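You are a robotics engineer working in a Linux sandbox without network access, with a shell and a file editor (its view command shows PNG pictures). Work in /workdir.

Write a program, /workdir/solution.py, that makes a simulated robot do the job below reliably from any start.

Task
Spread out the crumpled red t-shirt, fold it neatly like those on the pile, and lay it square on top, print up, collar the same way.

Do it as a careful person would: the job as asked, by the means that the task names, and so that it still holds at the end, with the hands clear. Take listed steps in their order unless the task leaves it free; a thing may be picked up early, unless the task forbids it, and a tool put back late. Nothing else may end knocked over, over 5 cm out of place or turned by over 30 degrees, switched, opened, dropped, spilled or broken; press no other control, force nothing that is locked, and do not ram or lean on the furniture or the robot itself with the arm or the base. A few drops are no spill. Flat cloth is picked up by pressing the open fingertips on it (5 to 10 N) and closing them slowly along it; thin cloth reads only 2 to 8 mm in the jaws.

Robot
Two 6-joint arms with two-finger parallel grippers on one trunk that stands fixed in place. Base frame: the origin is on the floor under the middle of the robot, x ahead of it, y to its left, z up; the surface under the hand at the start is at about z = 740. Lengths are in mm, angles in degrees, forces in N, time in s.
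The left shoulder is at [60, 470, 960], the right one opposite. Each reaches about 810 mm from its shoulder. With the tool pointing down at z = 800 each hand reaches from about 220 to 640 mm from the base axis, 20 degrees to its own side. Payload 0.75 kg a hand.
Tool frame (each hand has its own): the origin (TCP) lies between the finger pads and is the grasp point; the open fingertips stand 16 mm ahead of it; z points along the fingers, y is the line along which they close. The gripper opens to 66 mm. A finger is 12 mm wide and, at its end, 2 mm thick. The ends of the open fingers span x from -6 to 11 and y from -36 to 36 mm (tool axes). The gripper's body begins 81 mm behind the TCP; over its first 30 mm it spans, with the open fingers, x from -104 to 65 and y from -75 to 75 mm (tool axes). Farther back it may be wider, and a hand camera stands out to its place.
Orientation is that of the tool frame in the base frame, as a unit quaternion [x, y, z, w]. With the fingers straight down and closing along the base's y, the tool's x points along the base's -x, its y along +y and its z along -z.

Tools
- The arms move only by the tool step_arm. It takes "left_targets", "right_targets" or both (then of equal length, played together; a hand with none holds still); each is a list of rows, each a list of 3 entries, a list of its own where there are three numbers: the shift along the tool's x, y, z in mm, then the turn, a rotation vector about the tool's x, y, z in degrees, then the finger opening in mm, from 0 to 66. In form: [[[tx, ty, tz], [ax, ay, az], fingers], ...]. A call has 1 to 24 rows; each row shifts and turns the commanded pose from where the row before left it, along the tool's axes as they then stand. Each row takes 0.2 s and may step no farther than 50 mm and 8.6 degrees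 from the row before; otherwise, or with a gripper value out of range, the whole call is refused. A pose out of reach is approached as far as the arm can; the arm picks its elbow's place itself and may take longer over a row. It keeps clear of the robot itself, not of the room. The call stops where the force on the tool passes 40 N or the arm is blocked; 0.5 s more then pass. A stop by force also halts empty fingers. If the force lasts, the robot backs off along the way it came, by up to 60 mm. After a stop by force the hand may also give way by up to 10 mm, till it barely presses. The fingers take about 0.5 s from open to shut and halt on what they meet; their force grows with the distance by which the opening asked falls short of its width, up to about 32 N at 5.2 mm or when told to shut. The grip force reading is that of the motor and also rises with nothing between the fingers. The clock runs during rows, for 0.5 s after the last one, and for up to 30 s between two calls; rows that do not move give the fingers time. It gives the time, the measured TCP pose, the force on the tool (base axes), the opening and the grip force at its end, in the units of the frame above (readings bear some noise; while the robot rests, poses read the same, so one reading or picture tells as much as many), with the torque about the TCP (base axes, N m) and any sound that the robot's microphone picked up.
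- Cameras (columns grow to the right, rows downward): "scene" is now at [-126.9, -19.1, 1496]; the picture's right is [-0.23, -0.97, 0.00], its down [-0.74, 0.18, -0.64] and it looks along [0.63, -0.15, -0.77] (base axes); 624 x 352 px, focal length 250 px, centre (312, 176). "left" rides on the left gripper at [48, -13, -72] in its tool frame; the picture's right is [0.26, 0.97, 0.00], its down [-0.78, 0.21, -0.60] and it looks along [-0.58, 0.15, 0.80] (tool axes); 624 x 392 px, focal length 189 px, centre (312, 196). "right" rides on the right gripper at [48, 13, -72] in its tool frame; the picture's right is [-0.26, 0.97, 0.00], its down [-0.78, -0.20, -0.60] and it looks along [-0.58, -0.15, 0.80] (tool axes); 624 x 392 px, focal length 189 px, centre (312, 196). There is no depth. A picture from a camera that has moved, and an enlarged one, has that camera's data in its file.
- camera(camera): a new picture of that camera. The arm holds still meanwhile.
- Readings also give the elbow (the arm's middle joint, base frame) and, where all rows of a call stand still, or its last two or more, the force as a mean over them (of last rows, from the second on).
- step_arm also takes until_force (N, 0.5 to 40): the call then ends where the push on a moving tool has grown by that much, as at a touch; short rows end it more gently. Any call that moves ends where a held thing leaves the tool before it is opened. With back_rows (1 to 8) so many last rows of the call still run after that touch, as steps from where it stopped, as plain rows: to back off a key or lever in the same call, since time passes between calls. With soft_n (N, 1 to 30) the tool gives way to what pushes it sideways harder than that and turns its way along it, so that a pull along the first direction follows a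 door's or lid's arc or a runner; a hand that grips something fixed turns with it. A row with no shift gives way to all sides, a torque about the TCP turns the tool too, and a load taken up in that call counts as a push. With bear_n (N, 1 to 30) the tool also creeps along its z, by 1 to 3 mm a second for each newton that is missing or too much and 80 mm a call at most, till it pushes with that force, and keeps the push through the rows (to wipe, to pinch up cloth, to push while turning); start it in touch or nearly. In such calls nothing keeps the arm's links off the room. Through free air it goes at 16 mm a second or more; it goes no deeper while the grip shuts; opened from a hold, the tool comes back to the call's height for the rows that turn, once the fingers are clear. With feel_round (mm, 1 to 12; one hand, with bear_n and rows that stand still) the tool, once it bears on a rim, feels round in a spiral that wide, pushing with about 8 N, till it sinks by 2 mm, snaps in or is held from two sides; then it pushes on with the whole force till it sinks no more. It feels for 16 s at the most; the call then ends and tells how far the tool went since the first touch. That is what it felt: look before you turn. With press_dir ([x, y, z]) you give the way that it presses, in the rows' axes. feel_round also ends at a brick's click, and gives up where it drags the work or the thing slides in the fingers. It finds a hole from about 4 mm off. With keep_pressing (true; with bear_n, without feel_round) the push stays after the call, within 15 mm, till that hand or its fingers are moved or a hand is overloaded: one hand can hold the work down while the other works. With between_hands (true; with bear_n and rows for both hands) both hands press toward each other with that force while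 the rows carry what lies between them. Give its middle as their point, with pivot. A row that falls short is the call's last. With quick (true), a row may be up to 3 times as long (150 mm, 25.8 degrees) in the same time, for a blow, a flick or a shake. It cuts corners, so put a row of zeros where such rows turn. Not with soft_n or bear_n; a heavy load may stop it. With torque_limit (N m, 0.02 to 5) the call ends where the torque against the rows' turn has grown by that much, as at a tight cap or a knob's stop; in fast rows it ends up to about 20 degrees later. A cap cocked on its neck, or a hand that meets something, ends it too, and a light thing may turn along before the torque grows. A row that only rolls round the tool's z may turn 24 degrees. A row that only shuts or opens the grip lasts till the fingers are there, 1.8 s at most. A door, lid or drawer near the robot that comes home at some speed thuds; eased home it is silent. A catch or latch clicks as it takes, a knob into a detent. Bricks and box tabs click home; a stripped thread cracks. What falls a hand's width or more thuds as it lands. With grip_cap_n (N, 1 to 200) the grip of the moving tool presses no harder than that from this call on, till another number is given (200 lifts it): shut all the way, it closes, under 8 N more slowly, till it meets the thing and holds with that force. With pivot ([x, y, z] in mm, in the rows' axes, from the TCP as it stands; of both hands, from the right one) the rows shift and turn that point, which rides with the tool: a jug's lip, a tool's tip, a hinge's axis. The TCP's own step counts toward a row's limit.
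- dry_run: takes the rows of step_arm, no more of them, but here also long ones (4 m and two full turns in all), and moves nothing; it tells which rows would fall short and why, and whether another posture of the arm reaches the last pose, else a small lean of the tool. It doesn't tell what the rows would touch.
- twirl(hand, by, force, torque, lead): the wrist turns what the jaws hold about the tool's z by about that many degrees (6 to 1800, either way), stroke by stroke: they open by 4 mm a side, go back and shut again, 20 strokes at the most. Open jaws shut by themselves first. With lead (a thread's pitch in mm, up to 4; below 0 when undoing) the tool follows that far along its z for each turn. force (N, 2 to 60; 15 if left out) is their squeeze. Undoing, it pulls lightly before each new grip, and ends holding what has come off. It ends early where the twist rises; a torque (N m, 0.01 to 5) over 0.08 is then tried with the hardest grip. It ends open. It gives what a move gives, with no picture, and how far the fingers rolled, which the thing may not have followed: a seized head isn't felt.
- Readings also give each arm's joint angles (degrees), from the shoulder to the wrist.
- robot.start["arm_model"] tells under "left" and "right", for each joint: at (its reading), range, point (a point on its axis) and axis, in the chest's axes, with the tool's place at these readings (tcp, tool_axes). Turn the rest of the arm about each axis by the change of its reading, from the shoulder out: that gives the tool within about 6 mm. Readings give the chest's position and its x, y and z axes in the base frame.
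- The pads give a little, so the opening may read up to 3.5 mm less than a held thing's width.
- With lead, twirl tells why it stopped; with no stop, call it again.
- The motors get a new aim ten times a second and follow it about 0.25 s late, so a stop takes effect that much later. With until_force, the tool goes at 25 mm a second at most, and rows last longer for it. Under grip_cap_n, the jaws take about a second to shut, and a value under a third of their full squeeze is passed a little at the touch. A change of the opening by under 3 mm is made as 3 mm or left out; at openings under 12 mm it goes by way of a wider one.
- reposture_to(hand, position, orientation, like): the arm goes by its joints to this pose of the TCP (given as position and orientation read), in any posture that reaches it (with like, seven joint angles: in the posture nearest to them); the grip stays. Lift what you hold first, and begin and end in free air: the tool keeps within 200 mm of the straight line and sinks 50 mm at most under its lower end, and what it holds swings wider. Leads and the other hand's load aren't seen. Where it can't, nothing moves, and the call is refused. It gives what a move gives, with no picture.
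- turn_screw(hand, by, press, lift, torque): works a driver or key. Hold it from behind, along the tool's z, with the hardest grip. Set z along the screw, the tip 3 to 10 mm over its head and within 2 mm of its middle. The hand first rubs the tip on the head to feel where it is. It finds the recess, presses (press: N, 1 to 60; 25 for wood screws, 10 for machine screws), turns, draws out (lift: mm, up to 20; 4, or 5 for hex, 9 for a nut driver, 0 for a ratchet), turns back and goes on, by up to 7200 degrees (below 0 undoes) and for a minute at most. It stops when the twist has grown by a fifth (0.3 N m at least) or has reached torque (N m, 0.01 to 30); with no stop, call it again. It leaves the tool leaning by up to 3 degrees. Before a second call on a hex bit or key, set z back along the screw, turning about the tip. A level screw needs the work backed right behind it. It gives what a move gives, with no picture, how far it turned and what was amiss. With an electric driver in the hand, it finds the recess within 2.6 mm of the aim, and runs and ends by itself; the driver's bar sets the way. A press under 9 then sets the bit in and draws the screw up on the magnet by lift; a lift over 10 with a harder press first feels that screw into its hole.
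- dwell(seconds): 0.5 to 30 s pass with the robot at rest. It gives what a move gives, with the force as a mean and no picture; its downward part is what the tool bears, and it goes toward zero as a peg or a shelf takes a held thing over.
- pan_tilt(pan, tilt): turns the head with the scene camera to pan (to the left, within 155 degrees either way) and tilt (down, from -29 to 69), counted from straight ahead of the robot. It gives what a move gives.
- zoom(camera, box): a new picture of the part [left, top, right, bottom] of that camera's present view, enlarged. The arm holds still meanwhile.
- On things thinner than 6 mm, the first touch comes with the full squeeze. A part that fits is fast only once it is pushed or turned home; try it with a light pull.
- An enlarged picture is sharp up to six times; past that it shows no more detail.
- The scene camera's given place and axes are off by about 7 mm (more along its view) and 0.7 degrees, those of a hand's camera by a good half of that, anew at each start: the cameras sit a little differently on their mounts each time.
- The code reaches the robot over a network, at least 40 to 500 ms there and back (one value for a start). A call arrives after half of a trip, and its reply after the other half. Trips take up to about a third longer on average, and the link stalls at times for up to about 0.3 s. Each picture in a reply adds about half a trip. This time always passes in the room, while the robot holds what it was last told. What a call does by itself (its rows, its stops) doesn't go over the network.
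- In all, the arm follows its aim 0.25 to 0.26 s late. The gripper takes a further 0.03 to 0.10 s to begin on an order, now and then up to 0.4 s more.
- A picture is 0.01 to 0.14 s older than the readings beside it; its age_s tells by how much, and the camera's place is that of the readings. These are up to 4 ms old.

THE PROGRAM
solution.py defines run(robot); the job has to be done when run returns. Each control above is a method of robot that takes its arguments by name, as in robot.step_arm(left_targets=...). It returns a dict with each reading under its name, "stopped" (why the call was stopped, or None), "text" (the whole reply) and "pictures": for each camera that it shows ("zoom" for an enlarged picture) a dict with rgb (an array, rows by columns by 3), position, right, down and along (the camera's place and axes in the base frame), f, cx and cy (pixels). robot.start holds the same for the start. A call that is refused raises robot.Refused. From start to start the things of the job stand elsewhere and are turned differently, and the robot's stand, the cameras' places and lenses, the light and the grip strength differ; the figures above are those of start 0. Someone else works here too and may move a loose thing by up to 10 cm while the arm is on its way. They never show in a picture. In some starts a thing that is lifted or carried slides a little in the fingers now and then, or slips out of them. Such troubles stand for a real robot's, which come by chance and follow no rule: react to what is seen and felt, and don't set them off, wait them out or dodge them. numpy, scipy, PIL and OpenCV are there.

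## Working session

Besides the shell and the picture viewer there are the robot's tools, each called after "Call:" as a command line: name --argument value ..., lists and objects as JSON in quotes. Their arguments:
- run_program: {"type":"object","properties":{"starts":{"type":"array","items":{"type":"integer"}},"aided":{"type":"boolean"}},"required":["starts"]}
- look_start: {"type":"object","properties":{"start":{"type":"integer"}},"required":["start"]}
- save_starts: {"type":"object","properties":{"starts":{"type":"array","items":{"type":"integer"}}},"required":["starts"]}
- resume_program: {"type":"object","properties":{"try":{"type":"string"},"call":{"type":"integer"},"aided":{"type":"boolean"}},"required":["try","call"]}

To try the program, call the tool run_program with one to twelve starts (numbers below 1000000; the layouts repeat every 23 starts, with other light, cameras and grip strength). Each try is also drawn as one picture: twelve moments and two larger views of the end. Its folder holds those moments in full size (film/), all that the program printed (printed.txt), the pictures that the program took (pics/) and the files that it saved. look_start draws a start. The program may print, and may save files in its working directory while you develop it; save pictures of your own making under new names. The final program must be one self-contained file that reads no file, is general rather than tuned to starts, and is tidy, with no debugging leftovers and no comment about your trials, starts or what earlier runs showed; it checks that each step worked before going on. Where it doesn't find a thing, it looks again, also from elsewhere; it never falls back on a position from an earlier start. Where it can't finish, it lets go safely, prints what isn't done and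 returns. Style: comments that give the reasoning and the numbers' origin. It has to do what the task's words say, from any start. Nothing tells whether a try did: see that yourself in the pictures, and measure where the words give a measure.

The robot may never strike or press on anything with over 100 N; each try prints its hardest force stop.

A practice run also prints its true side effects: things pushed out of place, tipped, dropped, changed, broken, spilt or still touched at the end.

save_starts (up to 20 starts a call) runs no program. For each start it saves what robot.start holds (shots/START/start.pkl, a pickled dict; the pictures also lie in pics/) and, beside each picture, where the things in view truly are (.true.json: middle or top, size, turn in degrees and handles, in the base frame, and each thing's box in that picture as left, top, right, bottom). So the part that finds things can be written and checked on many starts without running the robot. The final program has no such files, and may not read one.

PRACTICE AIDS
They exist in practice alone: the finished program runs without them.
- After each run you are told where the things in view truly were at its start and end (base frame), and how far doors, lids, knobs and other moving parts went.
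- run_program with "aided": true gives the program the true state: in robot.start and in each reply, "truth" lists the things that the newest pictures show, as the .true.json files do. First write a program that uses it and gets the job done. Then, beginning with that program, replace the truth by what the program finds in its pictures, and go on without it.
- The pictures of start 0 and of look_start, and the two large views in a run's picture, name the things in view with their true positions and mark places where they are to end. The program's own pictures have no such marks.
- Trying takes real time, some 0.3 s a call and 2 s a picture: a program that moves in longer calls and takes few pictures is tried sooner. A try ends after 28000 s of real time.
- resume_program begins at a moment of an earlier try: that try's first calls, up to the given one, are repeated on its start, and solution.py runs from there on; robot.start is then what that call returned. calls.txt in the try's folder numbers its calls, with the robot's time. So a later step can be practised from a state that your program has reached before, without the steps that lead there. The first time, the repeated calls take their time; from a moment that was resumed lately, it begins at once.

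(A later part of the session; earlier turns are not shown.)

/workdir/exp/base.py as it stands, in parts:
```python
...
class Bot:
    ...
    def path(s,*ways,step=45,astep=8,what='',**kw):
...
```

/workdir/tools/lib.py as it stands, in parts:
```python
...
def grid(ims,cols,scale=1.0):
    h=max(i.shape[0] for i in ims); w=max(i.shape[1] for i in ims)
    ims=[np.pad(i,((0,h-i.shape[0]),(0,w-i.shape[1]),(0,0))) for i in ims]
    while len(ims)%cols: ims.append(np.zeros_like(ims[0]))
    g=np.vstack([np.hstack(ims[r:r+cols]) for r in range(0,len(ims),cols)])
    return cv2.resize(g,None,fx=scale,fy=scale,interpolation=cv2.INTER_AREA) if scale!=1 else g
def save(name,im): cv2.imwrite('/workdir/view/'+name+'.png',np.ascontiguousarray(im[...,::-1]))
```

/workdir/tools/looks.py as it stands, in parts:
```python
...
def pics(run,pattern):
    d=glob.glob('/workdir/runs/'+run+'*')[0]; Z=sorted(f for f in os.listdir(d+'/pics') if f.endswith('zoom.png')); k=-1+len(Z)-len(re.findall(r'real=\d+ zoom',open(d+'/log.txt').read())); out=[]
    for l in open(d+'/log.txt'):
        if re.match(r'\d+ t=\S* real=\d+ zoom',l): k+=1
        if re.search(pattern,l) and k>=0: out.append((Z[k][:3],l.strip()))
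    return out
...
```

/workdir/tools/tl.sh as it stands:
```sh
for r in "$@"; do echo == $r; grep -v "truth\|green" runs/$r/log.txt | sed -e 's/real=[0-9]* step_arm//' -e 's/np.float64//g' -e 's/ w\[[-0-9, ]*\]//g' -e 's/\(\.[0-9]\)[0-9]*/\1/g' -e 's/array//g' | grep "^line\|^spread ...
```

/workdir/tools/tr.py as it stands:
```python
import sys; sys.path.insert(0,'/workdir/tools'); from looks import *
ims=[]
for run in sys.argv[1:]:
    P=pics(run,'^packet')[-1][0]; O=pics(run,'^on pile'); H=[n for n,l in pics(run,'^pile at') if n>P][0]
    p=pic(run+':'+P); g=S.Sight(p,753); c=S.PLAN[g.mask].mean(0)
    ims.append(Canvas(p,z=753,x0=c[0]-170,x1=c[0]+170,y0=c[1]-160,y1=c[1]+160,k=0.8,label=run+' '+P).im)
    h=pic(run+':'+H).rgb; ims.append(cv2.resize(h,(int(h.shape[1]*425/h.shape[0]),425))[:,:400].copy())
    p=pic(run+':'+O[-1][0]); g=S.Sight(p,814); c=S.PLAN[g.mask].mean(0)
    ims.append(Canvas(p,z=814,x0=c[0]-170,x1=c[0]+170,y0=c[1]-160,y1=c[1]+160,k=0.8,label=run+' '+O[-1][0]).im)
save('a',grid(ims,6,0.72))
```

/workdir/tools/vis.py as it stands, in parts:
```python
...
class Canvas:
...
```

View /workdir/view/a.png

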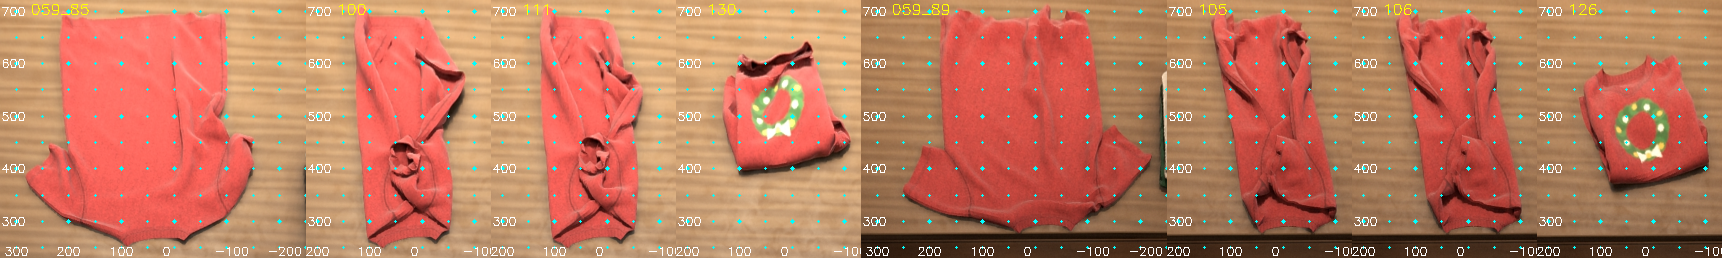

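```bash
cd /workdir; ls runs | tail -12; cat tools/lays.py; cat tools/looks.py; sed -n 1,60p runs/059_start85*/log.txt | cut -c1-220
```

```text
053_start37
054_start37
055_start63
055_start65
056_start64
056_start66
057_start67
057_start68
058_start69
058_start76
059_start85
059_start89
import sys; sys.path.insert(0,'/workdir/tools'); from looks import *
ims=[]
for run in sys.argv[1:]:
    d=glob.glob('/workdir/runs/'+run+'*')[0]; L=open(d+'/log.txt').read().split('\n')
    P=pics(run,'^spread'); idx=[i for i,l in enumerate(L) if l.startswith('spread')]
    for k,i in enumerate(idx[:-1]):
        seg=L[i:idx[k+1]]
        if any('lay_by_shoulders' in l for l in seg):
            c=[l for l in seg if 'carry<lay_by' in l]
            if not c: continue
            gaps=re.findall(r'gap (\S+)',c[0]); F=re.findall(r'F(\[.*?\])',c[0]); ar=float(re.search(r'area (\S+)',L[i]).group(1))
            nxt=[l for l in L[idx[k+1]:idx[k+1]+6] if l.startswith(('spread','line'))][:2]
            print(run,'from',ar,gaps,F,'->',re.search(r'area (\S+)',nxt[0]).group(1),nxt[1][nxt[1].find('shown'):] if len(nxt)>1 and nxt[1].startswith('line') else '')
            if ar<0.8:
                for n,l in P[k:k+2]:
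                    p=pic(run+':'+n); cv=Canvas(p,label=run[:3]+'_'+run[9:]+' '+' '.join(g.split('/')[0] for g in gaps),k=2.1,x0=230,x1=720,y0=-260,y1=340)
                    if n==P[k][0]:
                        for m in re.findall(r'array\(\[\s*(\S+?),\s*(\S+?)\]',l): cv.dot(np.array([float(m[0]),float(m[1])]),(0,255,0),3)
                    ims.append(cv.im)
save('a',grid(ims,6))
# usage: looks.py RUN cols pattern  -> pictures taken just before log lines that match
import sys; sys.path.insert(0,'/workdir/tools'); from vis import *
import re
S.LOG=lambda *a:0
def pics(run,pattern):
    d=glob.glob('/workdir/runs/'+run+'*')[0]; Z=sorted(f for f in os.listdir(d+'/pics') if f.endswith('zoom.png')); k=-1+len(Z)-len(re.findall(r'real=\d+ zoom',open(d+'/log.txt').read())); out=[]
    for l in open(d+'/log.txt'):
        if re.match(r'\d+ t=\S* real=\d+ zoom',l): k+=1
        if re.search(pattern,l) and k>=0: out.append((Z[k][:3],l.strip()))
    return out
if __name__=='__main__':
    run=sys.argv[1]; ims=[]; L=pics(run,sys.argv[3]); L=eval('L['+(sys.argv[4] if len(sys.argv)>4 else ':')+']')
    for n,l in L:
        p=pic(run+':'+n); g=S.Sight(p); c=Canvas(p,label=n+' '+l[:5],k=1.9,x1=760,y0=-300,y1=380)
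        if l.startswith('spread'):
            m=g.find_seams()
            for h,col in zip(S.HANDS,((0,255,0),(0,0,255))):
                if m: c.dot(m[h],col,4)
        ims.append(c.im)
    save('a',grid(ims,int(sys.argv[2])))
1 t=1.1 real=1 pan_tilt turn_head<prepare
2 t= real=1 camera turn_head<prepare
3 t=4.2 real=4 step_arm step_aside<prepare | l [302, 468, 980] F[7, 0, 0] gap 40.0/0 w[0, 77, 0] | r [302, -466, 980] F[8, 0, 3] gap 40.0/0 w[1, 77, 0]
4 t= real=1 zoom zoom<calibrate
5 t=7.6 real=5 step_arm calibrate<prepare | l [310, 82, 839] F[-4, 6, 2] gap 0.0/21 w[82, 21, -107] | r [312, -80, 842] F[-1, -3, 2] gap 0.0/21 w[83, 21, -108]
6 t= real=2 zoom zoom<calibrate
7 t=9.9 real=3 step_arm calibrate<prepare | l [559, 81, 838] F[-12, 6, 2] gap 0.0/21 w[45, 48, -78] | r [556, -78, 840] F[-11, -6, 1] gap 0.0/21 w[45, 48, -78]
8 t= real=1 zoom zoom<calibrate
calibrated 4 [-0.11  0.02 -0.09]
9 t=13.8 real=10 step_arm step_aside<calibrate | l [303, 468, 979] F[7, 0, 1] gap 40.0/0 w[1, 76, -1] | r [303, -467, 977] F[8, 0, 1] gap 40.0/0 w[1, 76, -1]
10 t= real=2 zoom zoom<search
11 t= real=1 zoom zoom<search
pile at [ 318. -344.] 2
pile [ 317.63912722 -343.79415719] 1.6934894323349 near 220.0
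12 t= real=1 zoom zoom<search
13 t= real=1 zoom zoom<search
pile at [ 318. -344.] 2
14 t= real=1 zoom zoom<search
chain left 66 196 262
chain right 58 193 276
spread None area 0.34 print 0.0
15 t=17.8 real=3 step_arm hover<pinch | l [389, 156, 798] F[2, -2, 3] gap 36.0/0 w[0, 54, 0]
16 t= real=1 zoom zoom<glance
17 t=19.2 real=9 step_arm press<press_and_shut | l [389, 155, 742] F[1, -1, 6] gap 36.0/0 w[0, 47, 0]
18 t=20.1 real=27 step_arm press<press_and_shut | l [389, 155, 742] F[0, 1, 8] gap 36.0/0 w[0, 47, 0]
19 t=21.3 real=20 step_arm press<press_and_shut | l [388, 152, 742] F[-1, -1, 12] gap 2.5/27 w[0, 46, 0]
20 t=25.0 real=58 step_arm carry<take_lowest_end | l [362, -73, 1299] F[-6, 10, -11] gap 2.3/27 w[-2, 45, 1]
21 t=28.0 real=41 step_arm carry<take_lowest_end | l [366, 186, 1110] F[4, -5, 5] gap 2.3/27 w[0, 107, 0]
22 t= real=3 zoom zoom<glance
trail 198.0
23 t=31.7 real=29 step_arm hover<pinch | r [389, 11, 798] F[-1, -2, 2] gap 40.0/0 w[0, 71, 0]
24 t= real=2 zoom zoom<glance
25 t=33.2 real=6 step_arm press<press_and_shut | r [391, 14, 747] F[2, 1, 8] gap 40.0/0 w[0, 65, 0]
26 t=34.5 real=7 step_arm press<press_and_shut | r [390, 15, 746] F[-4, -5, 10] gap 3.1/27 w[0, 65, 0]
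27 t=37.5 real=21 step_arm carry<stretch | l [518, 268, 1135] F[-7, 2, -7] gap 2.3/27 w[0, 94, 0] | r [521, -128, 1124] F[13, 10, 7] gap 3.1/27 w[0, 78, 0]
28 t= real=2 zoom zoom<stretch
span 402.04658376569466 sag 5.258606235130628 slack 0.18341449740905544
29 t=41.6 real=26 step_arm carry<lay_by_diagonal | l [617, 268, 767] F[-15, 5, 3] gap 2.3/27 w[0, 68, 0] | r [619, -126, 773] F[-2, 0, 4] gap 3.1/27 w[0, 52, 0]
30 t=43.1 real=10 step_arm let_go<lay_by_diagonal | l [617, 267, 766] F[-10, 4, 0] gap 30.4/0 w[0, 68, 0] | r [619, -126, 767] F[6, 5, 3] gap 30.1/0 w[0, 51, 0]
31 t=46.5 real=16 step_arm step_aside<let_go | l [304, 466, 978] F[6, 0, 2] gap 40.3/0 w[1, 76, 0] | r [303, -464, 977] F[8, 1, 1] gap 40.0/0 w[1, 77, 0]
32 t= real=1 zoom zoom<search
chain left 58 198 363
chain right 79 179 318
spread {'left': array([424., -35.]), 'right': array([ 576., -156.])} area 0.54 print 0.0
33 t=50.8 real=7 step_arm hover<pinch | l [440, -20, 797] F[3, -2, 3] gap 34.4/0 w[0, 61, 14] | r [590, -141, 799] F[4, 1, 3] gap 34.0/0 w[29, 69, -90]
34 t= real=2 zoom zoom<glance
35 t=52.3 real=9 step_arm press<press_and_shut | l [436, -20, 741] F[0, 1, 4] gap 34.6/0 w[-1, 54, 14] | r [589, -138, 755] F[5, 2, 13] gap 34.0/0 w[32, 60, -96]
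36 t=53.1 real=6 step_arm press<press_and_shut | l [438, -22, 740] F[-4, 6, 10] gap 34.4/0 w[-1, 53, 14] | r [589, -138, 755] F[4, 0, 13] gap 34.0/0 w[32, 60, -96]
37 t=54.5 real=11 step_arm press<press_and_shut | l [440, -24, 739] F[-2, 4, 12] gap 2.0/27 w[-1, 52, 14] | r [590, -137, 753] F[15, 5, 11] gap 6.5/6 w[32, 60, -96]
38 t=57.7 real=27 step_arm carry<lay_by_shoulders | l [450, 165, 1147] F[0, -9, -5] gap 2.0/27 w[-15, 97, -51] | r [446, -100, 1162] F[-8, -4, -12] gap 2.3/27 w[-28, 89, -42]
39 t= real=2 zoom zoom<SNAP
40 t=63.6 real=48 step_arm carry<lay_by_shoulders | l [327, 173, 773] F[3, -14, 3] gap 2.0/27 w[20, 76, -62] | r [322, -96, 776] F[4, 15, 2] gap 2.0/27 w[23, 82, -53]
41 t=64.4 real=5 step_arm carry<lay_by_shoulders | l [306, 172, 760] F[7, -18, -1] gap 2.0/27 w[21, 73, -62] | r [300, -99, 756] F[9, 22, -4] gap 2.0/27 w[24, 78, -54]
42 t= real=2 zoom zoom<SNAP
43 t=65.6 real=7 step_arm let_go<lay_by_shoulders | l [308, 184, 756] F[6, -5, 3] gap 29.5/0 w[20, 73, -62] | r [303, -110, 753] F[5, 6, -3] gap 29.9/0 w[23, 79, -54]
44 t=69.7 real=13 step_arm step_aside<let_go | l [301, 468, 978] F[7, 0, 3] gap 40.0/0 w[1, 77, -1] | r [299, -466, 977] F[9, 1, 1] gap 40.0/0 w[1, 77, -1]
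45 t= real=2 zoom zoom<search
line [691.  62.] -176.3 shown [434. 317. 302. 197.] amiss [11.4  3.7 -8.5  1.6]
46 t= real=1 zoom zoom<search
corners {'left': [[-145.0, 32.0], [-66.0, 42.0]], 'right': [[144.0, 36.0], [66.0, 86.0]]}
```

```bash
cd /workdir; python tools/lays.py 059_start85 059_start89 058_start76 058_start69 057_start67 057_start68 056_start64 056_start66 055_start63 055_start65
```

```text
057_start68 from 0.56 ['3.0/31', '3.3/32'] ['[0, -11, -5]', '[-3, 4, -6]'] -> 0.85 
056_start64 from 0.67 ['2.2/24', '2.2/24'] ['[0, 2, -6]', '[-2, -4, -7]'] -> 0.94 shown [419. 315. 310. 229.] amiss [ 5.   2.7  2.2 -6.5]
056_start66 from 0.63 ['1.9/32', '6.5/21'] ['[-1, -1, -6]', '[-3, -3, -6]'] -> 0.91 shown [414. 311. 306. 191.] amiss [-38.4  -0.5 -10.6  -0.9]
056_start66 from 0.91 ['3.0/32', '3.4/32'] ['[-11, 9, -11]', '[-7, -12, -10]'] -> 0.86 
056_start66 from 0.86 ['3.0/32', '3.8/10'] ['[-11, 10, -11]', '[-8, -11, -10]'] -> 0.82 
056_start66 from 0.58 ['5.3/32', '3.8/5'] ['[-2, -2, -6]', '[2, 4, -2]'] -> 0.81 
056_start66 from 0.81 ['3.8/32', '3.8/32'] ['[-11, 8, -10]', '[-8, -10, -8]'] -> 0.88 shown [390. 313. 320. 205.] amiss [ 4.4  0.8  3.5 -8.8]
056_start66 from 0.88 ['4.6/5', '3.8/32'] ['[-10, 9, -10]', '[-7, -10, -7]'] -> 0.85 
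055_start63 from 0.64 ['2.5/32', '3.8/33'] ['[0, -1, -5]', '[-1, -2, -6]'] -> 0.95 shown [427. 309. 311. 212.] amiss [-15.8   2.7  -8.   -0.7]
055_start63 from 0.59 ['3.0/33', '6.5/6'] ['[0, -7, -6]', '[0, 4, -7]'] -> 0.21 
055_start65 from 0.65 ['2.9/24', '3.6/24'] ['[2, -2, 0]', '[-4, -8, -9]'] -> 1.02 shown [442. 315. 324. 239.] amiss [14.  -1.4 -1.2 -1.9]
055_start65 from 0.64 ['3.6/4', '3.8/2'] ['[-6, 4, -8]', '[1, 4, -3]'] -> 1.0 shown [434. 319. 319. 240.] amiss [15.6 -0.5  0.9 -3.7]
```

View /workdir/view/a.png

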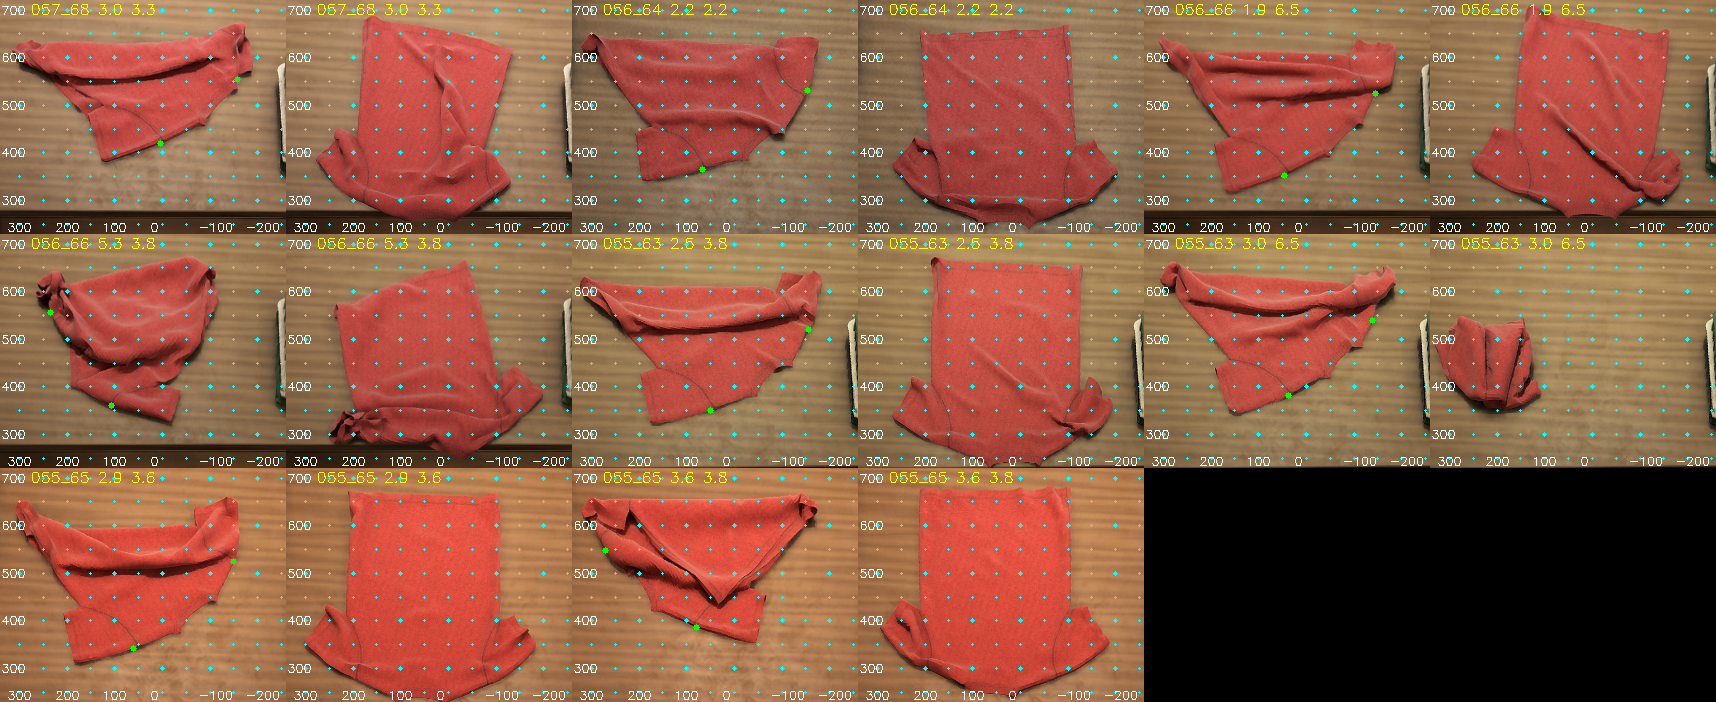

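```bash
cd /workdir; cat > tools/lay2.py <<'E'
import sys; sys.path.insert(0,'/workdir/tools'); from looks import *
ims=[]
for run in sys.argv[1:]:
    d=glob.glob('/workdir/runs/'+run+'*')[0]
    P=pics(run,'^(spread|line)')
    for n,l in P[1:]:
        p=pic(run+':'+n); cv=Canvas(p,label=run[:3]+'_'+run[9:]+' '+n,k=2.1,x0=230,x1=720,y0=-260,y1=340)
        for m in re.findall(r'array\(\[\s*(\S+?),\s*(\S+?)\]',l): cv.dot(np.array([float(m[0]),float(m[1])]),(0,255,0),3)
        ims.append(cv.im); print(run,n,l[:150])
save('a',grid(ims,6))
E
python tools/lay2.py 059_start85 059_start89 058_start76 058_start69 057_start67 057_start68; grep -h -E '^(span|trail|thick)' runs/05[5-9]*/log.txt | cut -c1-80 | paste -sd' ' | fold -w 200; for r in runs/05[5-9]*; do echo $r $(grep -E '^(span|trail|thick)' $r/log.txt | awk '{printf "%s %.0f %s|", $1,$2,($4==""?"":sprintf("%.0f",$4))}'); done
```

```text
059_start85 039 spread {'left': array([424., -35.]), 'right': array([ 576., -156.])} area 0.54 print 0.0
059_start85 056 line [691.  62.] -176.3 shown [434. 317. 302. 197.] amiss [11.4  3.7 -8.5  1.6]
059_start89 049 spread {'left': array([395.,  -7.]), 'right': array([ 554., -156.])} area 0.57 print 0.0
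059_start89 065 line [684.  45.] -171.2 shown [415. 292. 302. 225.] amiss [-23.3   8.8  -7.9  -6.2]
058_start76 040 spread {'left': array([347.,  64.]), 'right': array([ 521., -151.])} area 0.73 print 0.0
058_start76 057 line [694.  33.] -177.7 shown [443. 317. 323. 220.] amiss [-12.8   2.3  -3.1  -2.4]
058_start69 041 spread {'left': array([357.,  49.]), 'right': array([ 530., -164.])} area 0.68 print 0.0
058_start69 057 line [664.  51.] -177.5 shown [437. 317. 315. 240.] amiss [ 4.4  2.5  0.3 -2.5]
057_start67 042 spread {'left': array([379.,  40.]), 'right': array([ 535., -172.])} area 0.56 print 0.0
057_start67 059 line [653.  38.] 178.2 shown [421. 315. 312. 235.] amiss [ 6.8 -1.8 -2.9 -0.5]
057_start68 040 spread {'left': array([419.,   4.]), 'right': array([ 555., -158.])} area 0.56 print 0.0
057_start68 057 spread {'left': array([295., 178.]), 'right': array([305., -97.])} area 0.85 print 0.0
057_start68 081 spread {'left': array([365.,  83.]), 'right': array([ 530., -144.])} area 0.63 print 0.0
057_start68 096 line [694.  55.] -178.5 shown [440. 316. 317. 245.] amiss [11.7  1.5  0.1 -4.7]
trail 192.0 span 412.73639712638237 sag 65.69984236876235 slack 27.88846548601328 span 437.8360160637943 sag 63.10394444367739 slack 24.253267788248923 trail 98.0 trail 224.0 trail 142.0 trail 208.0 s
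pan 407.8710567575623 sag 51.02940719008757 slack 17.024990978751553 span 423.1935486384387 sag 38.692100790093036 slack 9.433531731078872 trail 164.0 trail 130.0 trail 236.0 trail 190.0 span 396.1047
913257258 sag 26.71373939353748 slack 4.8042766326045765 trail 138.0 trail 92.0 trail 232.0 trail 50.0 trail 188.0 trail 122.0 trail 246.0 trail 178.0 span 396.6263350901227 sag 52.79786412473595 slac
k 18.742170884850054 span 413.49428888648777 sag 53.3764406581347 slack 18.37377681807833 trail 188.0 span 403.5148160917727 sag 19.172217839096447 slack 2.429147892213005 trail 144.0 trail 168.0 span
 397.7431548188743 sag 7.6320464457892285 slack 0.3905242683708568 trail 246.0 span 432.04898100183345 sag 40.746687035176365 slack 10.24755727459561 trail 208.0 span 401.7385472225446 sag 48.96867345
493274 slack 15.917025282664692 span 416.0638699769428 sag 44.13700791446672 slack 12.485746272559263 trail 96.0 trail 216.0 trail 166.0 span 390.6795504815361 sag 15.364874646830913 slack 1.611410153
560006 trail 250.0 span 421.96885263727336 sag 54.17020161687151 slack 18.544248624814614 span 438.6586763996065 sag 50.56356301302503 slack 15.54237370799943 trail 188.0 span 418.19166459285486 sag 2
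.0937000800936403 slack 0.027952605764484592 trail 116.0 trail 240.0 trail 94.0 trail 248.0 trail 138.0 span 392.3541930504039 sag -15.533768743696328 slack 0.0 trail 140.0 trail 172.0 span 413.583254
0608967 sag 79.75836038926172 slack 41.01646437259081 span 450.4980719962284 sag 47.86090901879561 slack 13.5593128553921 trail 200.0 span 400.4496976865778 sag 72.95714162488594 slack 35.445114462222
39 span 432.35030070257795 sag 49.7009326099419 slack 15.235687039167944 trail 124.0 trail 204.0 trail 132.0 trail 184.0 trail 106.0 trail 224.0 span 338.78631324581994 sag 46.762715121571546 slack 17
.212435017149552 span 354.27750476125453 sag 34.00718812642617 slack 8.704956453429482 trail 204.0 span 386.3513944738232 sag 68.12225794120786 slack 32.0305441687602 span 415.17888422570735 sag 71.01
461344871359 slack 32.39134111344386 trail 206.0 span 415.91595120235905 sag 64.88025811075318 slack 26.989093223275745 span 440.20613510330725 sag 38.60393020377069 slack 9.02767019563302 trail 180.0
 span 402.0667666523712 sag 67.70069881714471 slack 30.39882925243976 span 429.425712979567 sag 53.97376821015223 slack 18.09031654293357 trail 216.0 span 414.6611639063208 sag 69.3450433989592 slack 
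30.924751500415656 span 442.4934402566949 sag 53.71012003665078 slack 17.384977836374688 trail 210.0 span 421.7637171726861 sag 67.67812218080076 slack 28.959837213270987 span 447.82757066463 sag 58.0
8600838095208 slack 20.0909730479502 trail 198.0 span 402.04658376569466 sag 5.258606235130628 slack 0.18341449740905544 trail 178.0 span 400.0195211324594 sag 57.124976246163214 slack 21.754024416184
36 span 419.5981431070253 sag 44.79073980195426 slack 12.75004289994139
runs/055_start63 trail 192 |span 413 66|span 438 63|trail 98 |trail 224 |trail 142 |trail 208 |span 408 51|span 423 39|trail 164 |trail 130 |trail 236 |trail 190 |span 396 27|trail 138 |trail 92 |trail 232 |trail 50 |trail 188 |trail 122 |trail 246 |trail 178 |span 397 53|span 413 53|trail 188 |span 404 19|trail 144 |trail 168 |span 398 8|
runs/055_start65 trail 246 |span 432 41|trail 208 |span 402 49|span 416 44|trail 96 |trail 216 |trail 166 |span 391 15|trail 250 |span 422 54|span 439 51|trail 188 |span 418 2|trail 116 |trail 240 |trail 94 |trail 248 |trail 138 |span 392 -16|
runs/056_start64 trail 140 |trail 172 |span 414 80|span 450 48|
runs/056_start66 trail 200 |span 400 73|span 432 50|trail 124 |trail 204 |trail 132 |trail 184 |trail 106 |trail 224 |span 339 47|span 354 34|
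runs/057_start67 trail 204 |span 386 68|span 415 71|
runs/057_start68 trail 206 |span 416 65|span 440 39|trail 180 |span 402 68|span 429 54|
runs/058_start69 trail 216 |span 415 69|span 442 54|
runs/058_start76 trail 210 |span 422 68|span 448 58|
runs/059_start85 trail 198 |span 402 5|
runs/059_start89 trail 178 |span 400 57|span 420 45|
```

View /workdir/view/a.png

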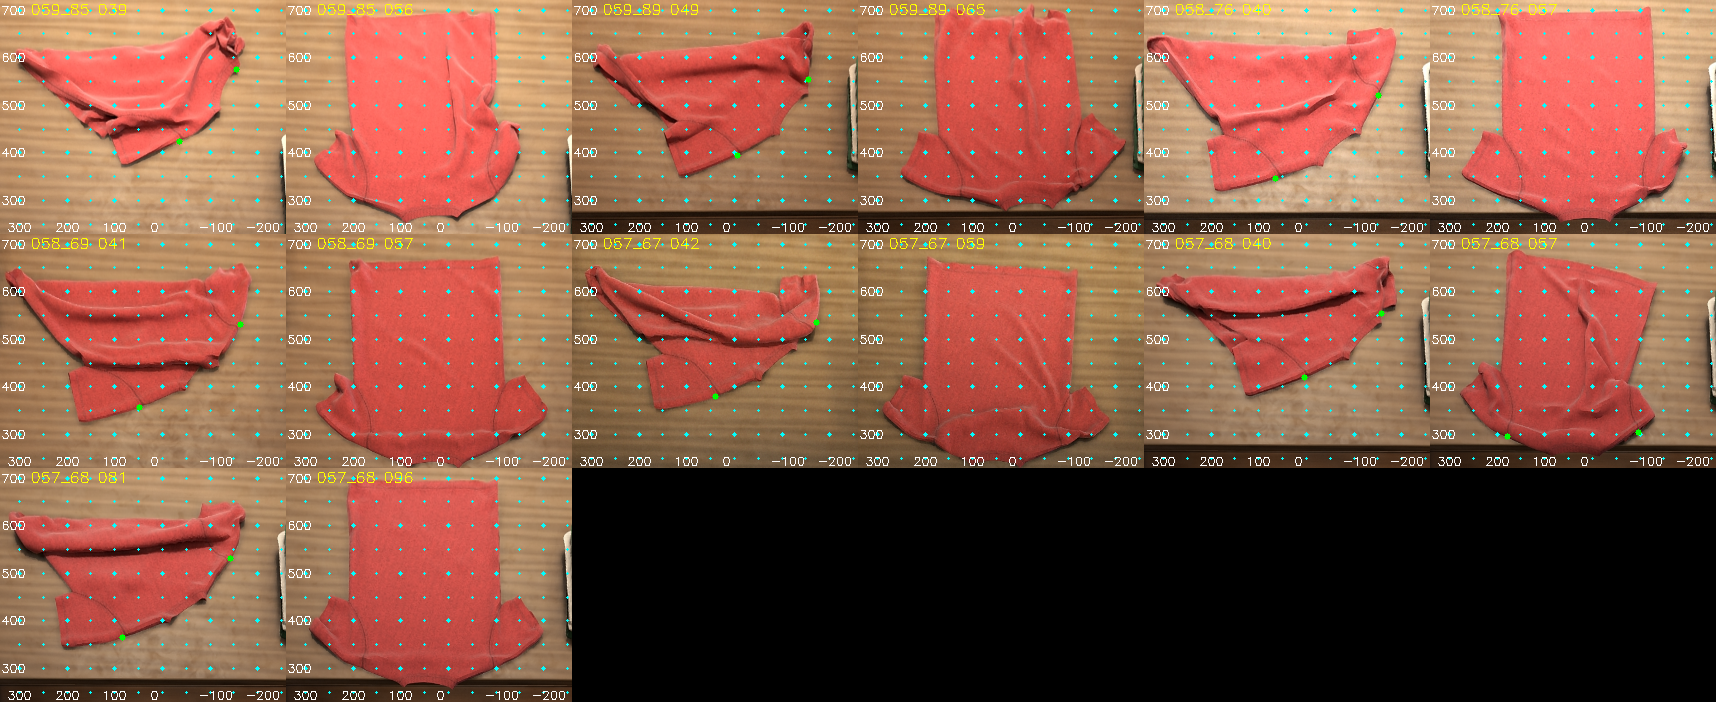

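```bash
cd /workdir; for r in runs/056_start64 runs/057* runs/058* runs/055_start65; do echo == $r; grep -E '^(line|strip|length|packet|trial|on pile|scooped|tail|SETBACK|side|   widths)' $r/log.txt | sed -E 's/np\.float64//g; s/array//g; s/([0-9]\.[0-9])[0-9]+/\1/g' | uniq | cut -c1-170 | awk '!(/^packet/ && p==1){print} {p=/^packet/}' | head -22; done; grep -c take_off_pile runs/*/log.txt | grep -v ':0'
```

```text
== runs/056_start64
line [656.  52.] -177.3 shown [419. 315. 310. 229.] amiss [ 5.   2.7  2.2 -6.5]
   widths [(20, -90, 73), (75, -89, 75), (130, -88, 78), (185, -90, 79), (240, -86, 87), (295, -97, 88), (350, -84, 86), (405, -56, 73)]
strip [653.  43.] -177.3 length 418.0 top 97.0 all 97.0
side left 90.5 42.3
side right 80.5 192.5
side left 90.5 42.3
side right 80.5 192.5
   widths [(20, -90, 73), (75, -88, 76), (130, -89, 78), (185, -89, 80), (240, -86, 87), (295, -97, 88), (350, -84, 86), (405, -57, 71)]
strip [653.  44.] -177.3 length 418.0 top 97.0 all 97.0
length back 47.5 hem [564.4  53.1] end [575.4  53.6] heading 2.6 2.6
packet [476.  49.] 4.2 [190. 207.] out 2.7 print 3680.0
tail 155.4 grip [527.5  52.7] {'left': (73.5), 'right': (-73.0)} tops [90. 93.] outer [95.5 95.        ] sweeps {'left': (20.4), 'right': (20.3)}
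trial 0 [-9.  3.] 0.0 miss 9.1 at [([46., 50., 26.]), ([-50.,  50.,  18.])] grip 52.1
on pile [-7. -1.] 1.5 [191. 199.] out 8.7 edges [ 4. 12. -8. -5.]
on pile [-7. -1.] 1.5 [191. 199.] out 8.7 edges [ 4. 12. -9. -5.]
== runs/057_start67
line [653.  38.] 178.2 shown [421. 315. 312. 235.] amiss [ 6.8 -1.8 -2.9 -0.5]
   widths [(20, -91, 64), (75, -87, 66), (130, -89, 72), (185, -88, 73), (240, -86, 81), (295, -84, 85), (350, -84, 89), (405, -79, 80)]
strip [648.  33.] 178.2 length 425.0 top 88.0 all 93.0
side left 93.2 -8.5
side right 73.3 198.2
side left 93.2 -8.5
side right 73.3 198.2
   widths [(20, -91, 64), (75, -88, 65), (130, -90, 71), (185, -88, 73), (240, -87, 81), (295, -85, 84), (350, -85, 88), (405, -79, 77)]
strip [648.  32.] 178.2 length 425.0 top 88.0 all 94.0
length back 45.5 hem [559.5  44.1] end [582.5  43.4] heading -1.8 -1.8
packet [483.  46.] 4.2 [194. 214.] out 7.8 print 4064.0
tail 141.6 grip [517.4  48.5] {'left': (78.0), 'right': (-81.3)} tops [97.3 90.3] outer [100.         103.3] sweeps {'left': (30.0), 'right': (30.0)}
trial 0 [0. 0.] 13.5 miss 29.3 at [([34., 32., 25.]), ([-49.,  33.,  21.])] grip 34.9
trial 1 [3. 3.] 3.0 miss 9.1 at [([27., 42., 28.]), ([-54.,  28.,  20.])] grip 34.9
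on pile [-3. -4.] -6.5 [173. 199.] out 11.9 edges [  8.   4. -13.  -2.]
on pile [-3. -4.] -6.5 [172. 199.] out 11.9 edges [  8.   4. -13.  -2.]
== runs/057_start68
line [694.  55.] -178.5 shown [440. 316. 317. 245.] amiss [11.7  1.5  0.1 -4.7]
   widths [(20, -84, 61), (75, -81, 78), (130, -83, 80), (185, -86, 79), (240, -86, 83), (295, -85, 84), (350, -87, 87), (405, -83, 87)]
strip [688.  45.] -178.5 length 432.0 top 87.0 all 87.0
side left 86.0 198.0
side right 81.0 160.4
side left 86.0 198.0
side right 81.0 160.4
   widths [(20, -83, 62), (75, -81, 78), (130, -82, 81), (185, -86, 79), (240, -85, 84), (295, -85, 84), (350, -86, 87), (405, -83, 87)]
strip [688.  46.] -178.5 length 432.0 top 87.0 all 87.0
length back 82.8 hem [563.0  33.6] end [579.6  34.0] heading 1.5 1.5
packet [492.  29.] 0.0 [186. 216.] out 8.0 print 3884.0
tail 147.9 grip [531.9  29.0] {'left': (70.9), 'right': (-68.0)} tops [78.9 86.        ] outer [92.9 90.        ] sweeps {'left': (18.0), 'right': (22.0)}
trial 0 [-22. -13.] -21.0 miss 69.3 at [([47., 36., 19.]), ([-37.,  38.,  20.])] grip 39.9
trial 1 [  2. -15.] -7.5 miss 32.4 at [([78., 34., 20.]), ([-3., 57., 20.])] grip 39.9
trial 2 [ 3. -0.] -7.5 miss 18.7 at [([79., 48., 24.]), ([ 2., 76., 19.])] grip 39.9
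on pile [37. -8.] 1.0 [170. 192.] out 22.0 edges [ 37. -24. -20.   4.]
== runs/058_start69
line [664.  51.] -177.5 shown [437. 317. 315. 240.] amiss [ 4.4  2.5  0.3 -2.5]
   widths [(20, -78, 85), (75, -96, 93), (130, -95, 92), (185, -93, 90), (240, -90, 88), (295, -88, 85), (350, -87, 87), (405, -83, 86)]
strip [661.  40.] -177.5 length 431.0 top 92.0 all 96.0
side left 96.2 84.4
side right 92.8 108.8
side left 96.2 84.4
side right 92.8 108.8
   widths [(20, -78, 86), (75, -96, 93), (130, -94, 93), (185, -93, 90), (240, -89, 88), (295, -88, 87), (350, -86, 87), (405, -83, 87)]
strip [661.  40.] -177.5 length 431.0 top 91.0 all 96.0
length back 49.0 hem [571.5  39.1] end [594.5  40.1] heading 2.5 2.5
packet [502.  35.] 2.5 [194. 220.] out 12.2 print 3588.0
tail 147.5 grip [539.9  37.0] tops [93. 86.] outer [95.6 93.6] begins {'left': (70.6), 'right': (-68.6)} ends {'left': (42.0), 'right': (-46.6)}
scooped [(8.4, 5.0), (8.4, 24.0)]
trial 0 [-3. -0.] 6.0 miss 15.4 at [([31., 34., 25.]), ([-43.,  36.,  19.])] grip 37.5
trial 1 [6. 1.] 7.5 miss 21.7 at [([34., 39., 22.]), ([-41.,  38.,  19.])] grip 37.5
trial 2 [-0.  3.] 3.0 miss 6.4 at [([22., 47., 25.]), ([-51.,  35.,  19.])] grip 37.5
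on pile [ 5. 10.] 2.0 [194. 219.] out 11.5 edges [15.  3. 11. -3.]
on pile [5. 9.] 2.0 [194. 218.] out 11.5 edges [15.  3. 10. -3.]
== runs/058_start76
line [694.  33.] -177.7 shown [443. 317. 323. 220.] amiss [-12.8   2.3  -3.1  -2.4]
   widths [(20, -77, 82), (75, -83, 80), (130, -85, 76), (185, -86, 72), (240, -82, 77), (295, -82, 81), (350, -82, 85), (405, -79, 83)]
strip [686.  28.] -177.7 length 434.0 top 85.0 all 86.0
side left 86.3 166.9
side right 81.7 19.6
side left 86.3 166.9
side right 81.7 19.6
   widths [(20, -78, 79), (75, -84, 79), (130, -86, 75), (185, -87, 70), (240, -83, 76), (295, -83, 80), (350, -83, 82), (405, -80, 81)]
strip [686.  27.] -177.7 length 434.0 top 86.0 all 88.0
length back 83.1 hem [563.4   11.5] end [575.4  12.0] heading 2.3 2.3
packet [488.   2.] 4.3 [184. 213.] out 3.8 print 4048.0
tail 144.0 grip [525.3   4.7] tops [93. 91.] outer [92. 94.] begins {'left': (67.0), 'right': (-69.0)} ends {'left': (45.1), 'right': (-42.0)}
scooped [(6.6, 20.3), (6.7, 21.6)]
trial 0 [-12.   3.] 4.5 miss 21.3 at [([43., 33., 15.]), ([-42.,  36.,  18.])] grip 37.3
trial 1 [-3. -0.] -4.5 miss 12.2 at [([48., 38., 25.]), ([-31.,  33.,  19.])] grip 37.3
on pile [14. -1.] 2.0 [187. 214.] out 9.1 edges [17. -7. -1.  2.]
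== runs/055_start65
line [667.  47.] 178.6 shown [442. 315. 324. 239.] amiss [14.  -1.4 -1.2 -1.9]
   widths [(20, -90, 77), (75, -93, 82), (130, -95, 80), (185, -92, 81), (240, -89, 78), (295, -87, 82), (350, -85, 87), (405, -83, 92)]
strip [665.  44.] 178.6 length 436.0 top 92.0 all 96.0
side left 95.5 99.0
side right 82.4 178.8
side left 95.5 99.0
side right 82.4 178.8
   widths [(20, -90, 76), (75, -93, 82), (130, -95, 80), (185, -92, 81), (240, -89, 78), (295, -87, 82), (350, -85, 87), (405, -83, 92)]
strip [665.  44.] 178.6 length 436.0 top 92.0 all 96.0
length back 46.3 hem [580.5  52.1] end [591.5  51.8] heading -1.3 -1.3
packet [507.  56.] 2.6 [190. 223.] out 9.2 print 2848.0
tail 148.5 grip [544.4  58.1 ] {'left': (52.8), 'right': (-57.2)} tops [96.2 97.        ]
trial 0 [ 14. -26.] 21.0 miss 71.4 at [([39., 34., 23.]), ([-40.,  33.,  18.])] grip 37.1
trial 1 [14. 10.] 6.0 miss 26.7 at [([ 8., 70., 27.]), ([-68.,  53.,  18.])] grip 37.1
trial 2 [-9.  2.] -1.5 miss 12.2 at [([-11.,  62.,  24.]), ([-84.,  39.,  18.])] grip 37.1
on pile [-18.   5.] -4.0 [179. 226.] out 26.8 edges [10. 22. 10.  4.]
SETBACK check_on_pile the shirt on the pile is not folded neatly
SETBACK spread_out the shirt has been moved
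line [674.  52.] 179.5 shown [434. 319. 319. 240.] amiss [15.6 -0.5  0.9 -3.7]
SETBACK turn_corners a move ended early: stopped in row 5 (left hand): the force on the tool passed its limit at 40 N (the readings are from after the stop); the commande
SETBACK fold_sleeves a move ended early: out of reach
   widths [(20, 0, 0), (75, -41, 64), (130, -65, 77), (185, -64, 65), (240, -58, 52), (295, -42, 13), (350, 0, 0), (405, 0, 0)]
runs/052_start37/log.txt:4
runs/055_start65/log.txt:5
```

```bash
cd /workdir; python tools/tr.py 056_start64 058_start76 058_start69 059_start89
```

```text
(no output)
```

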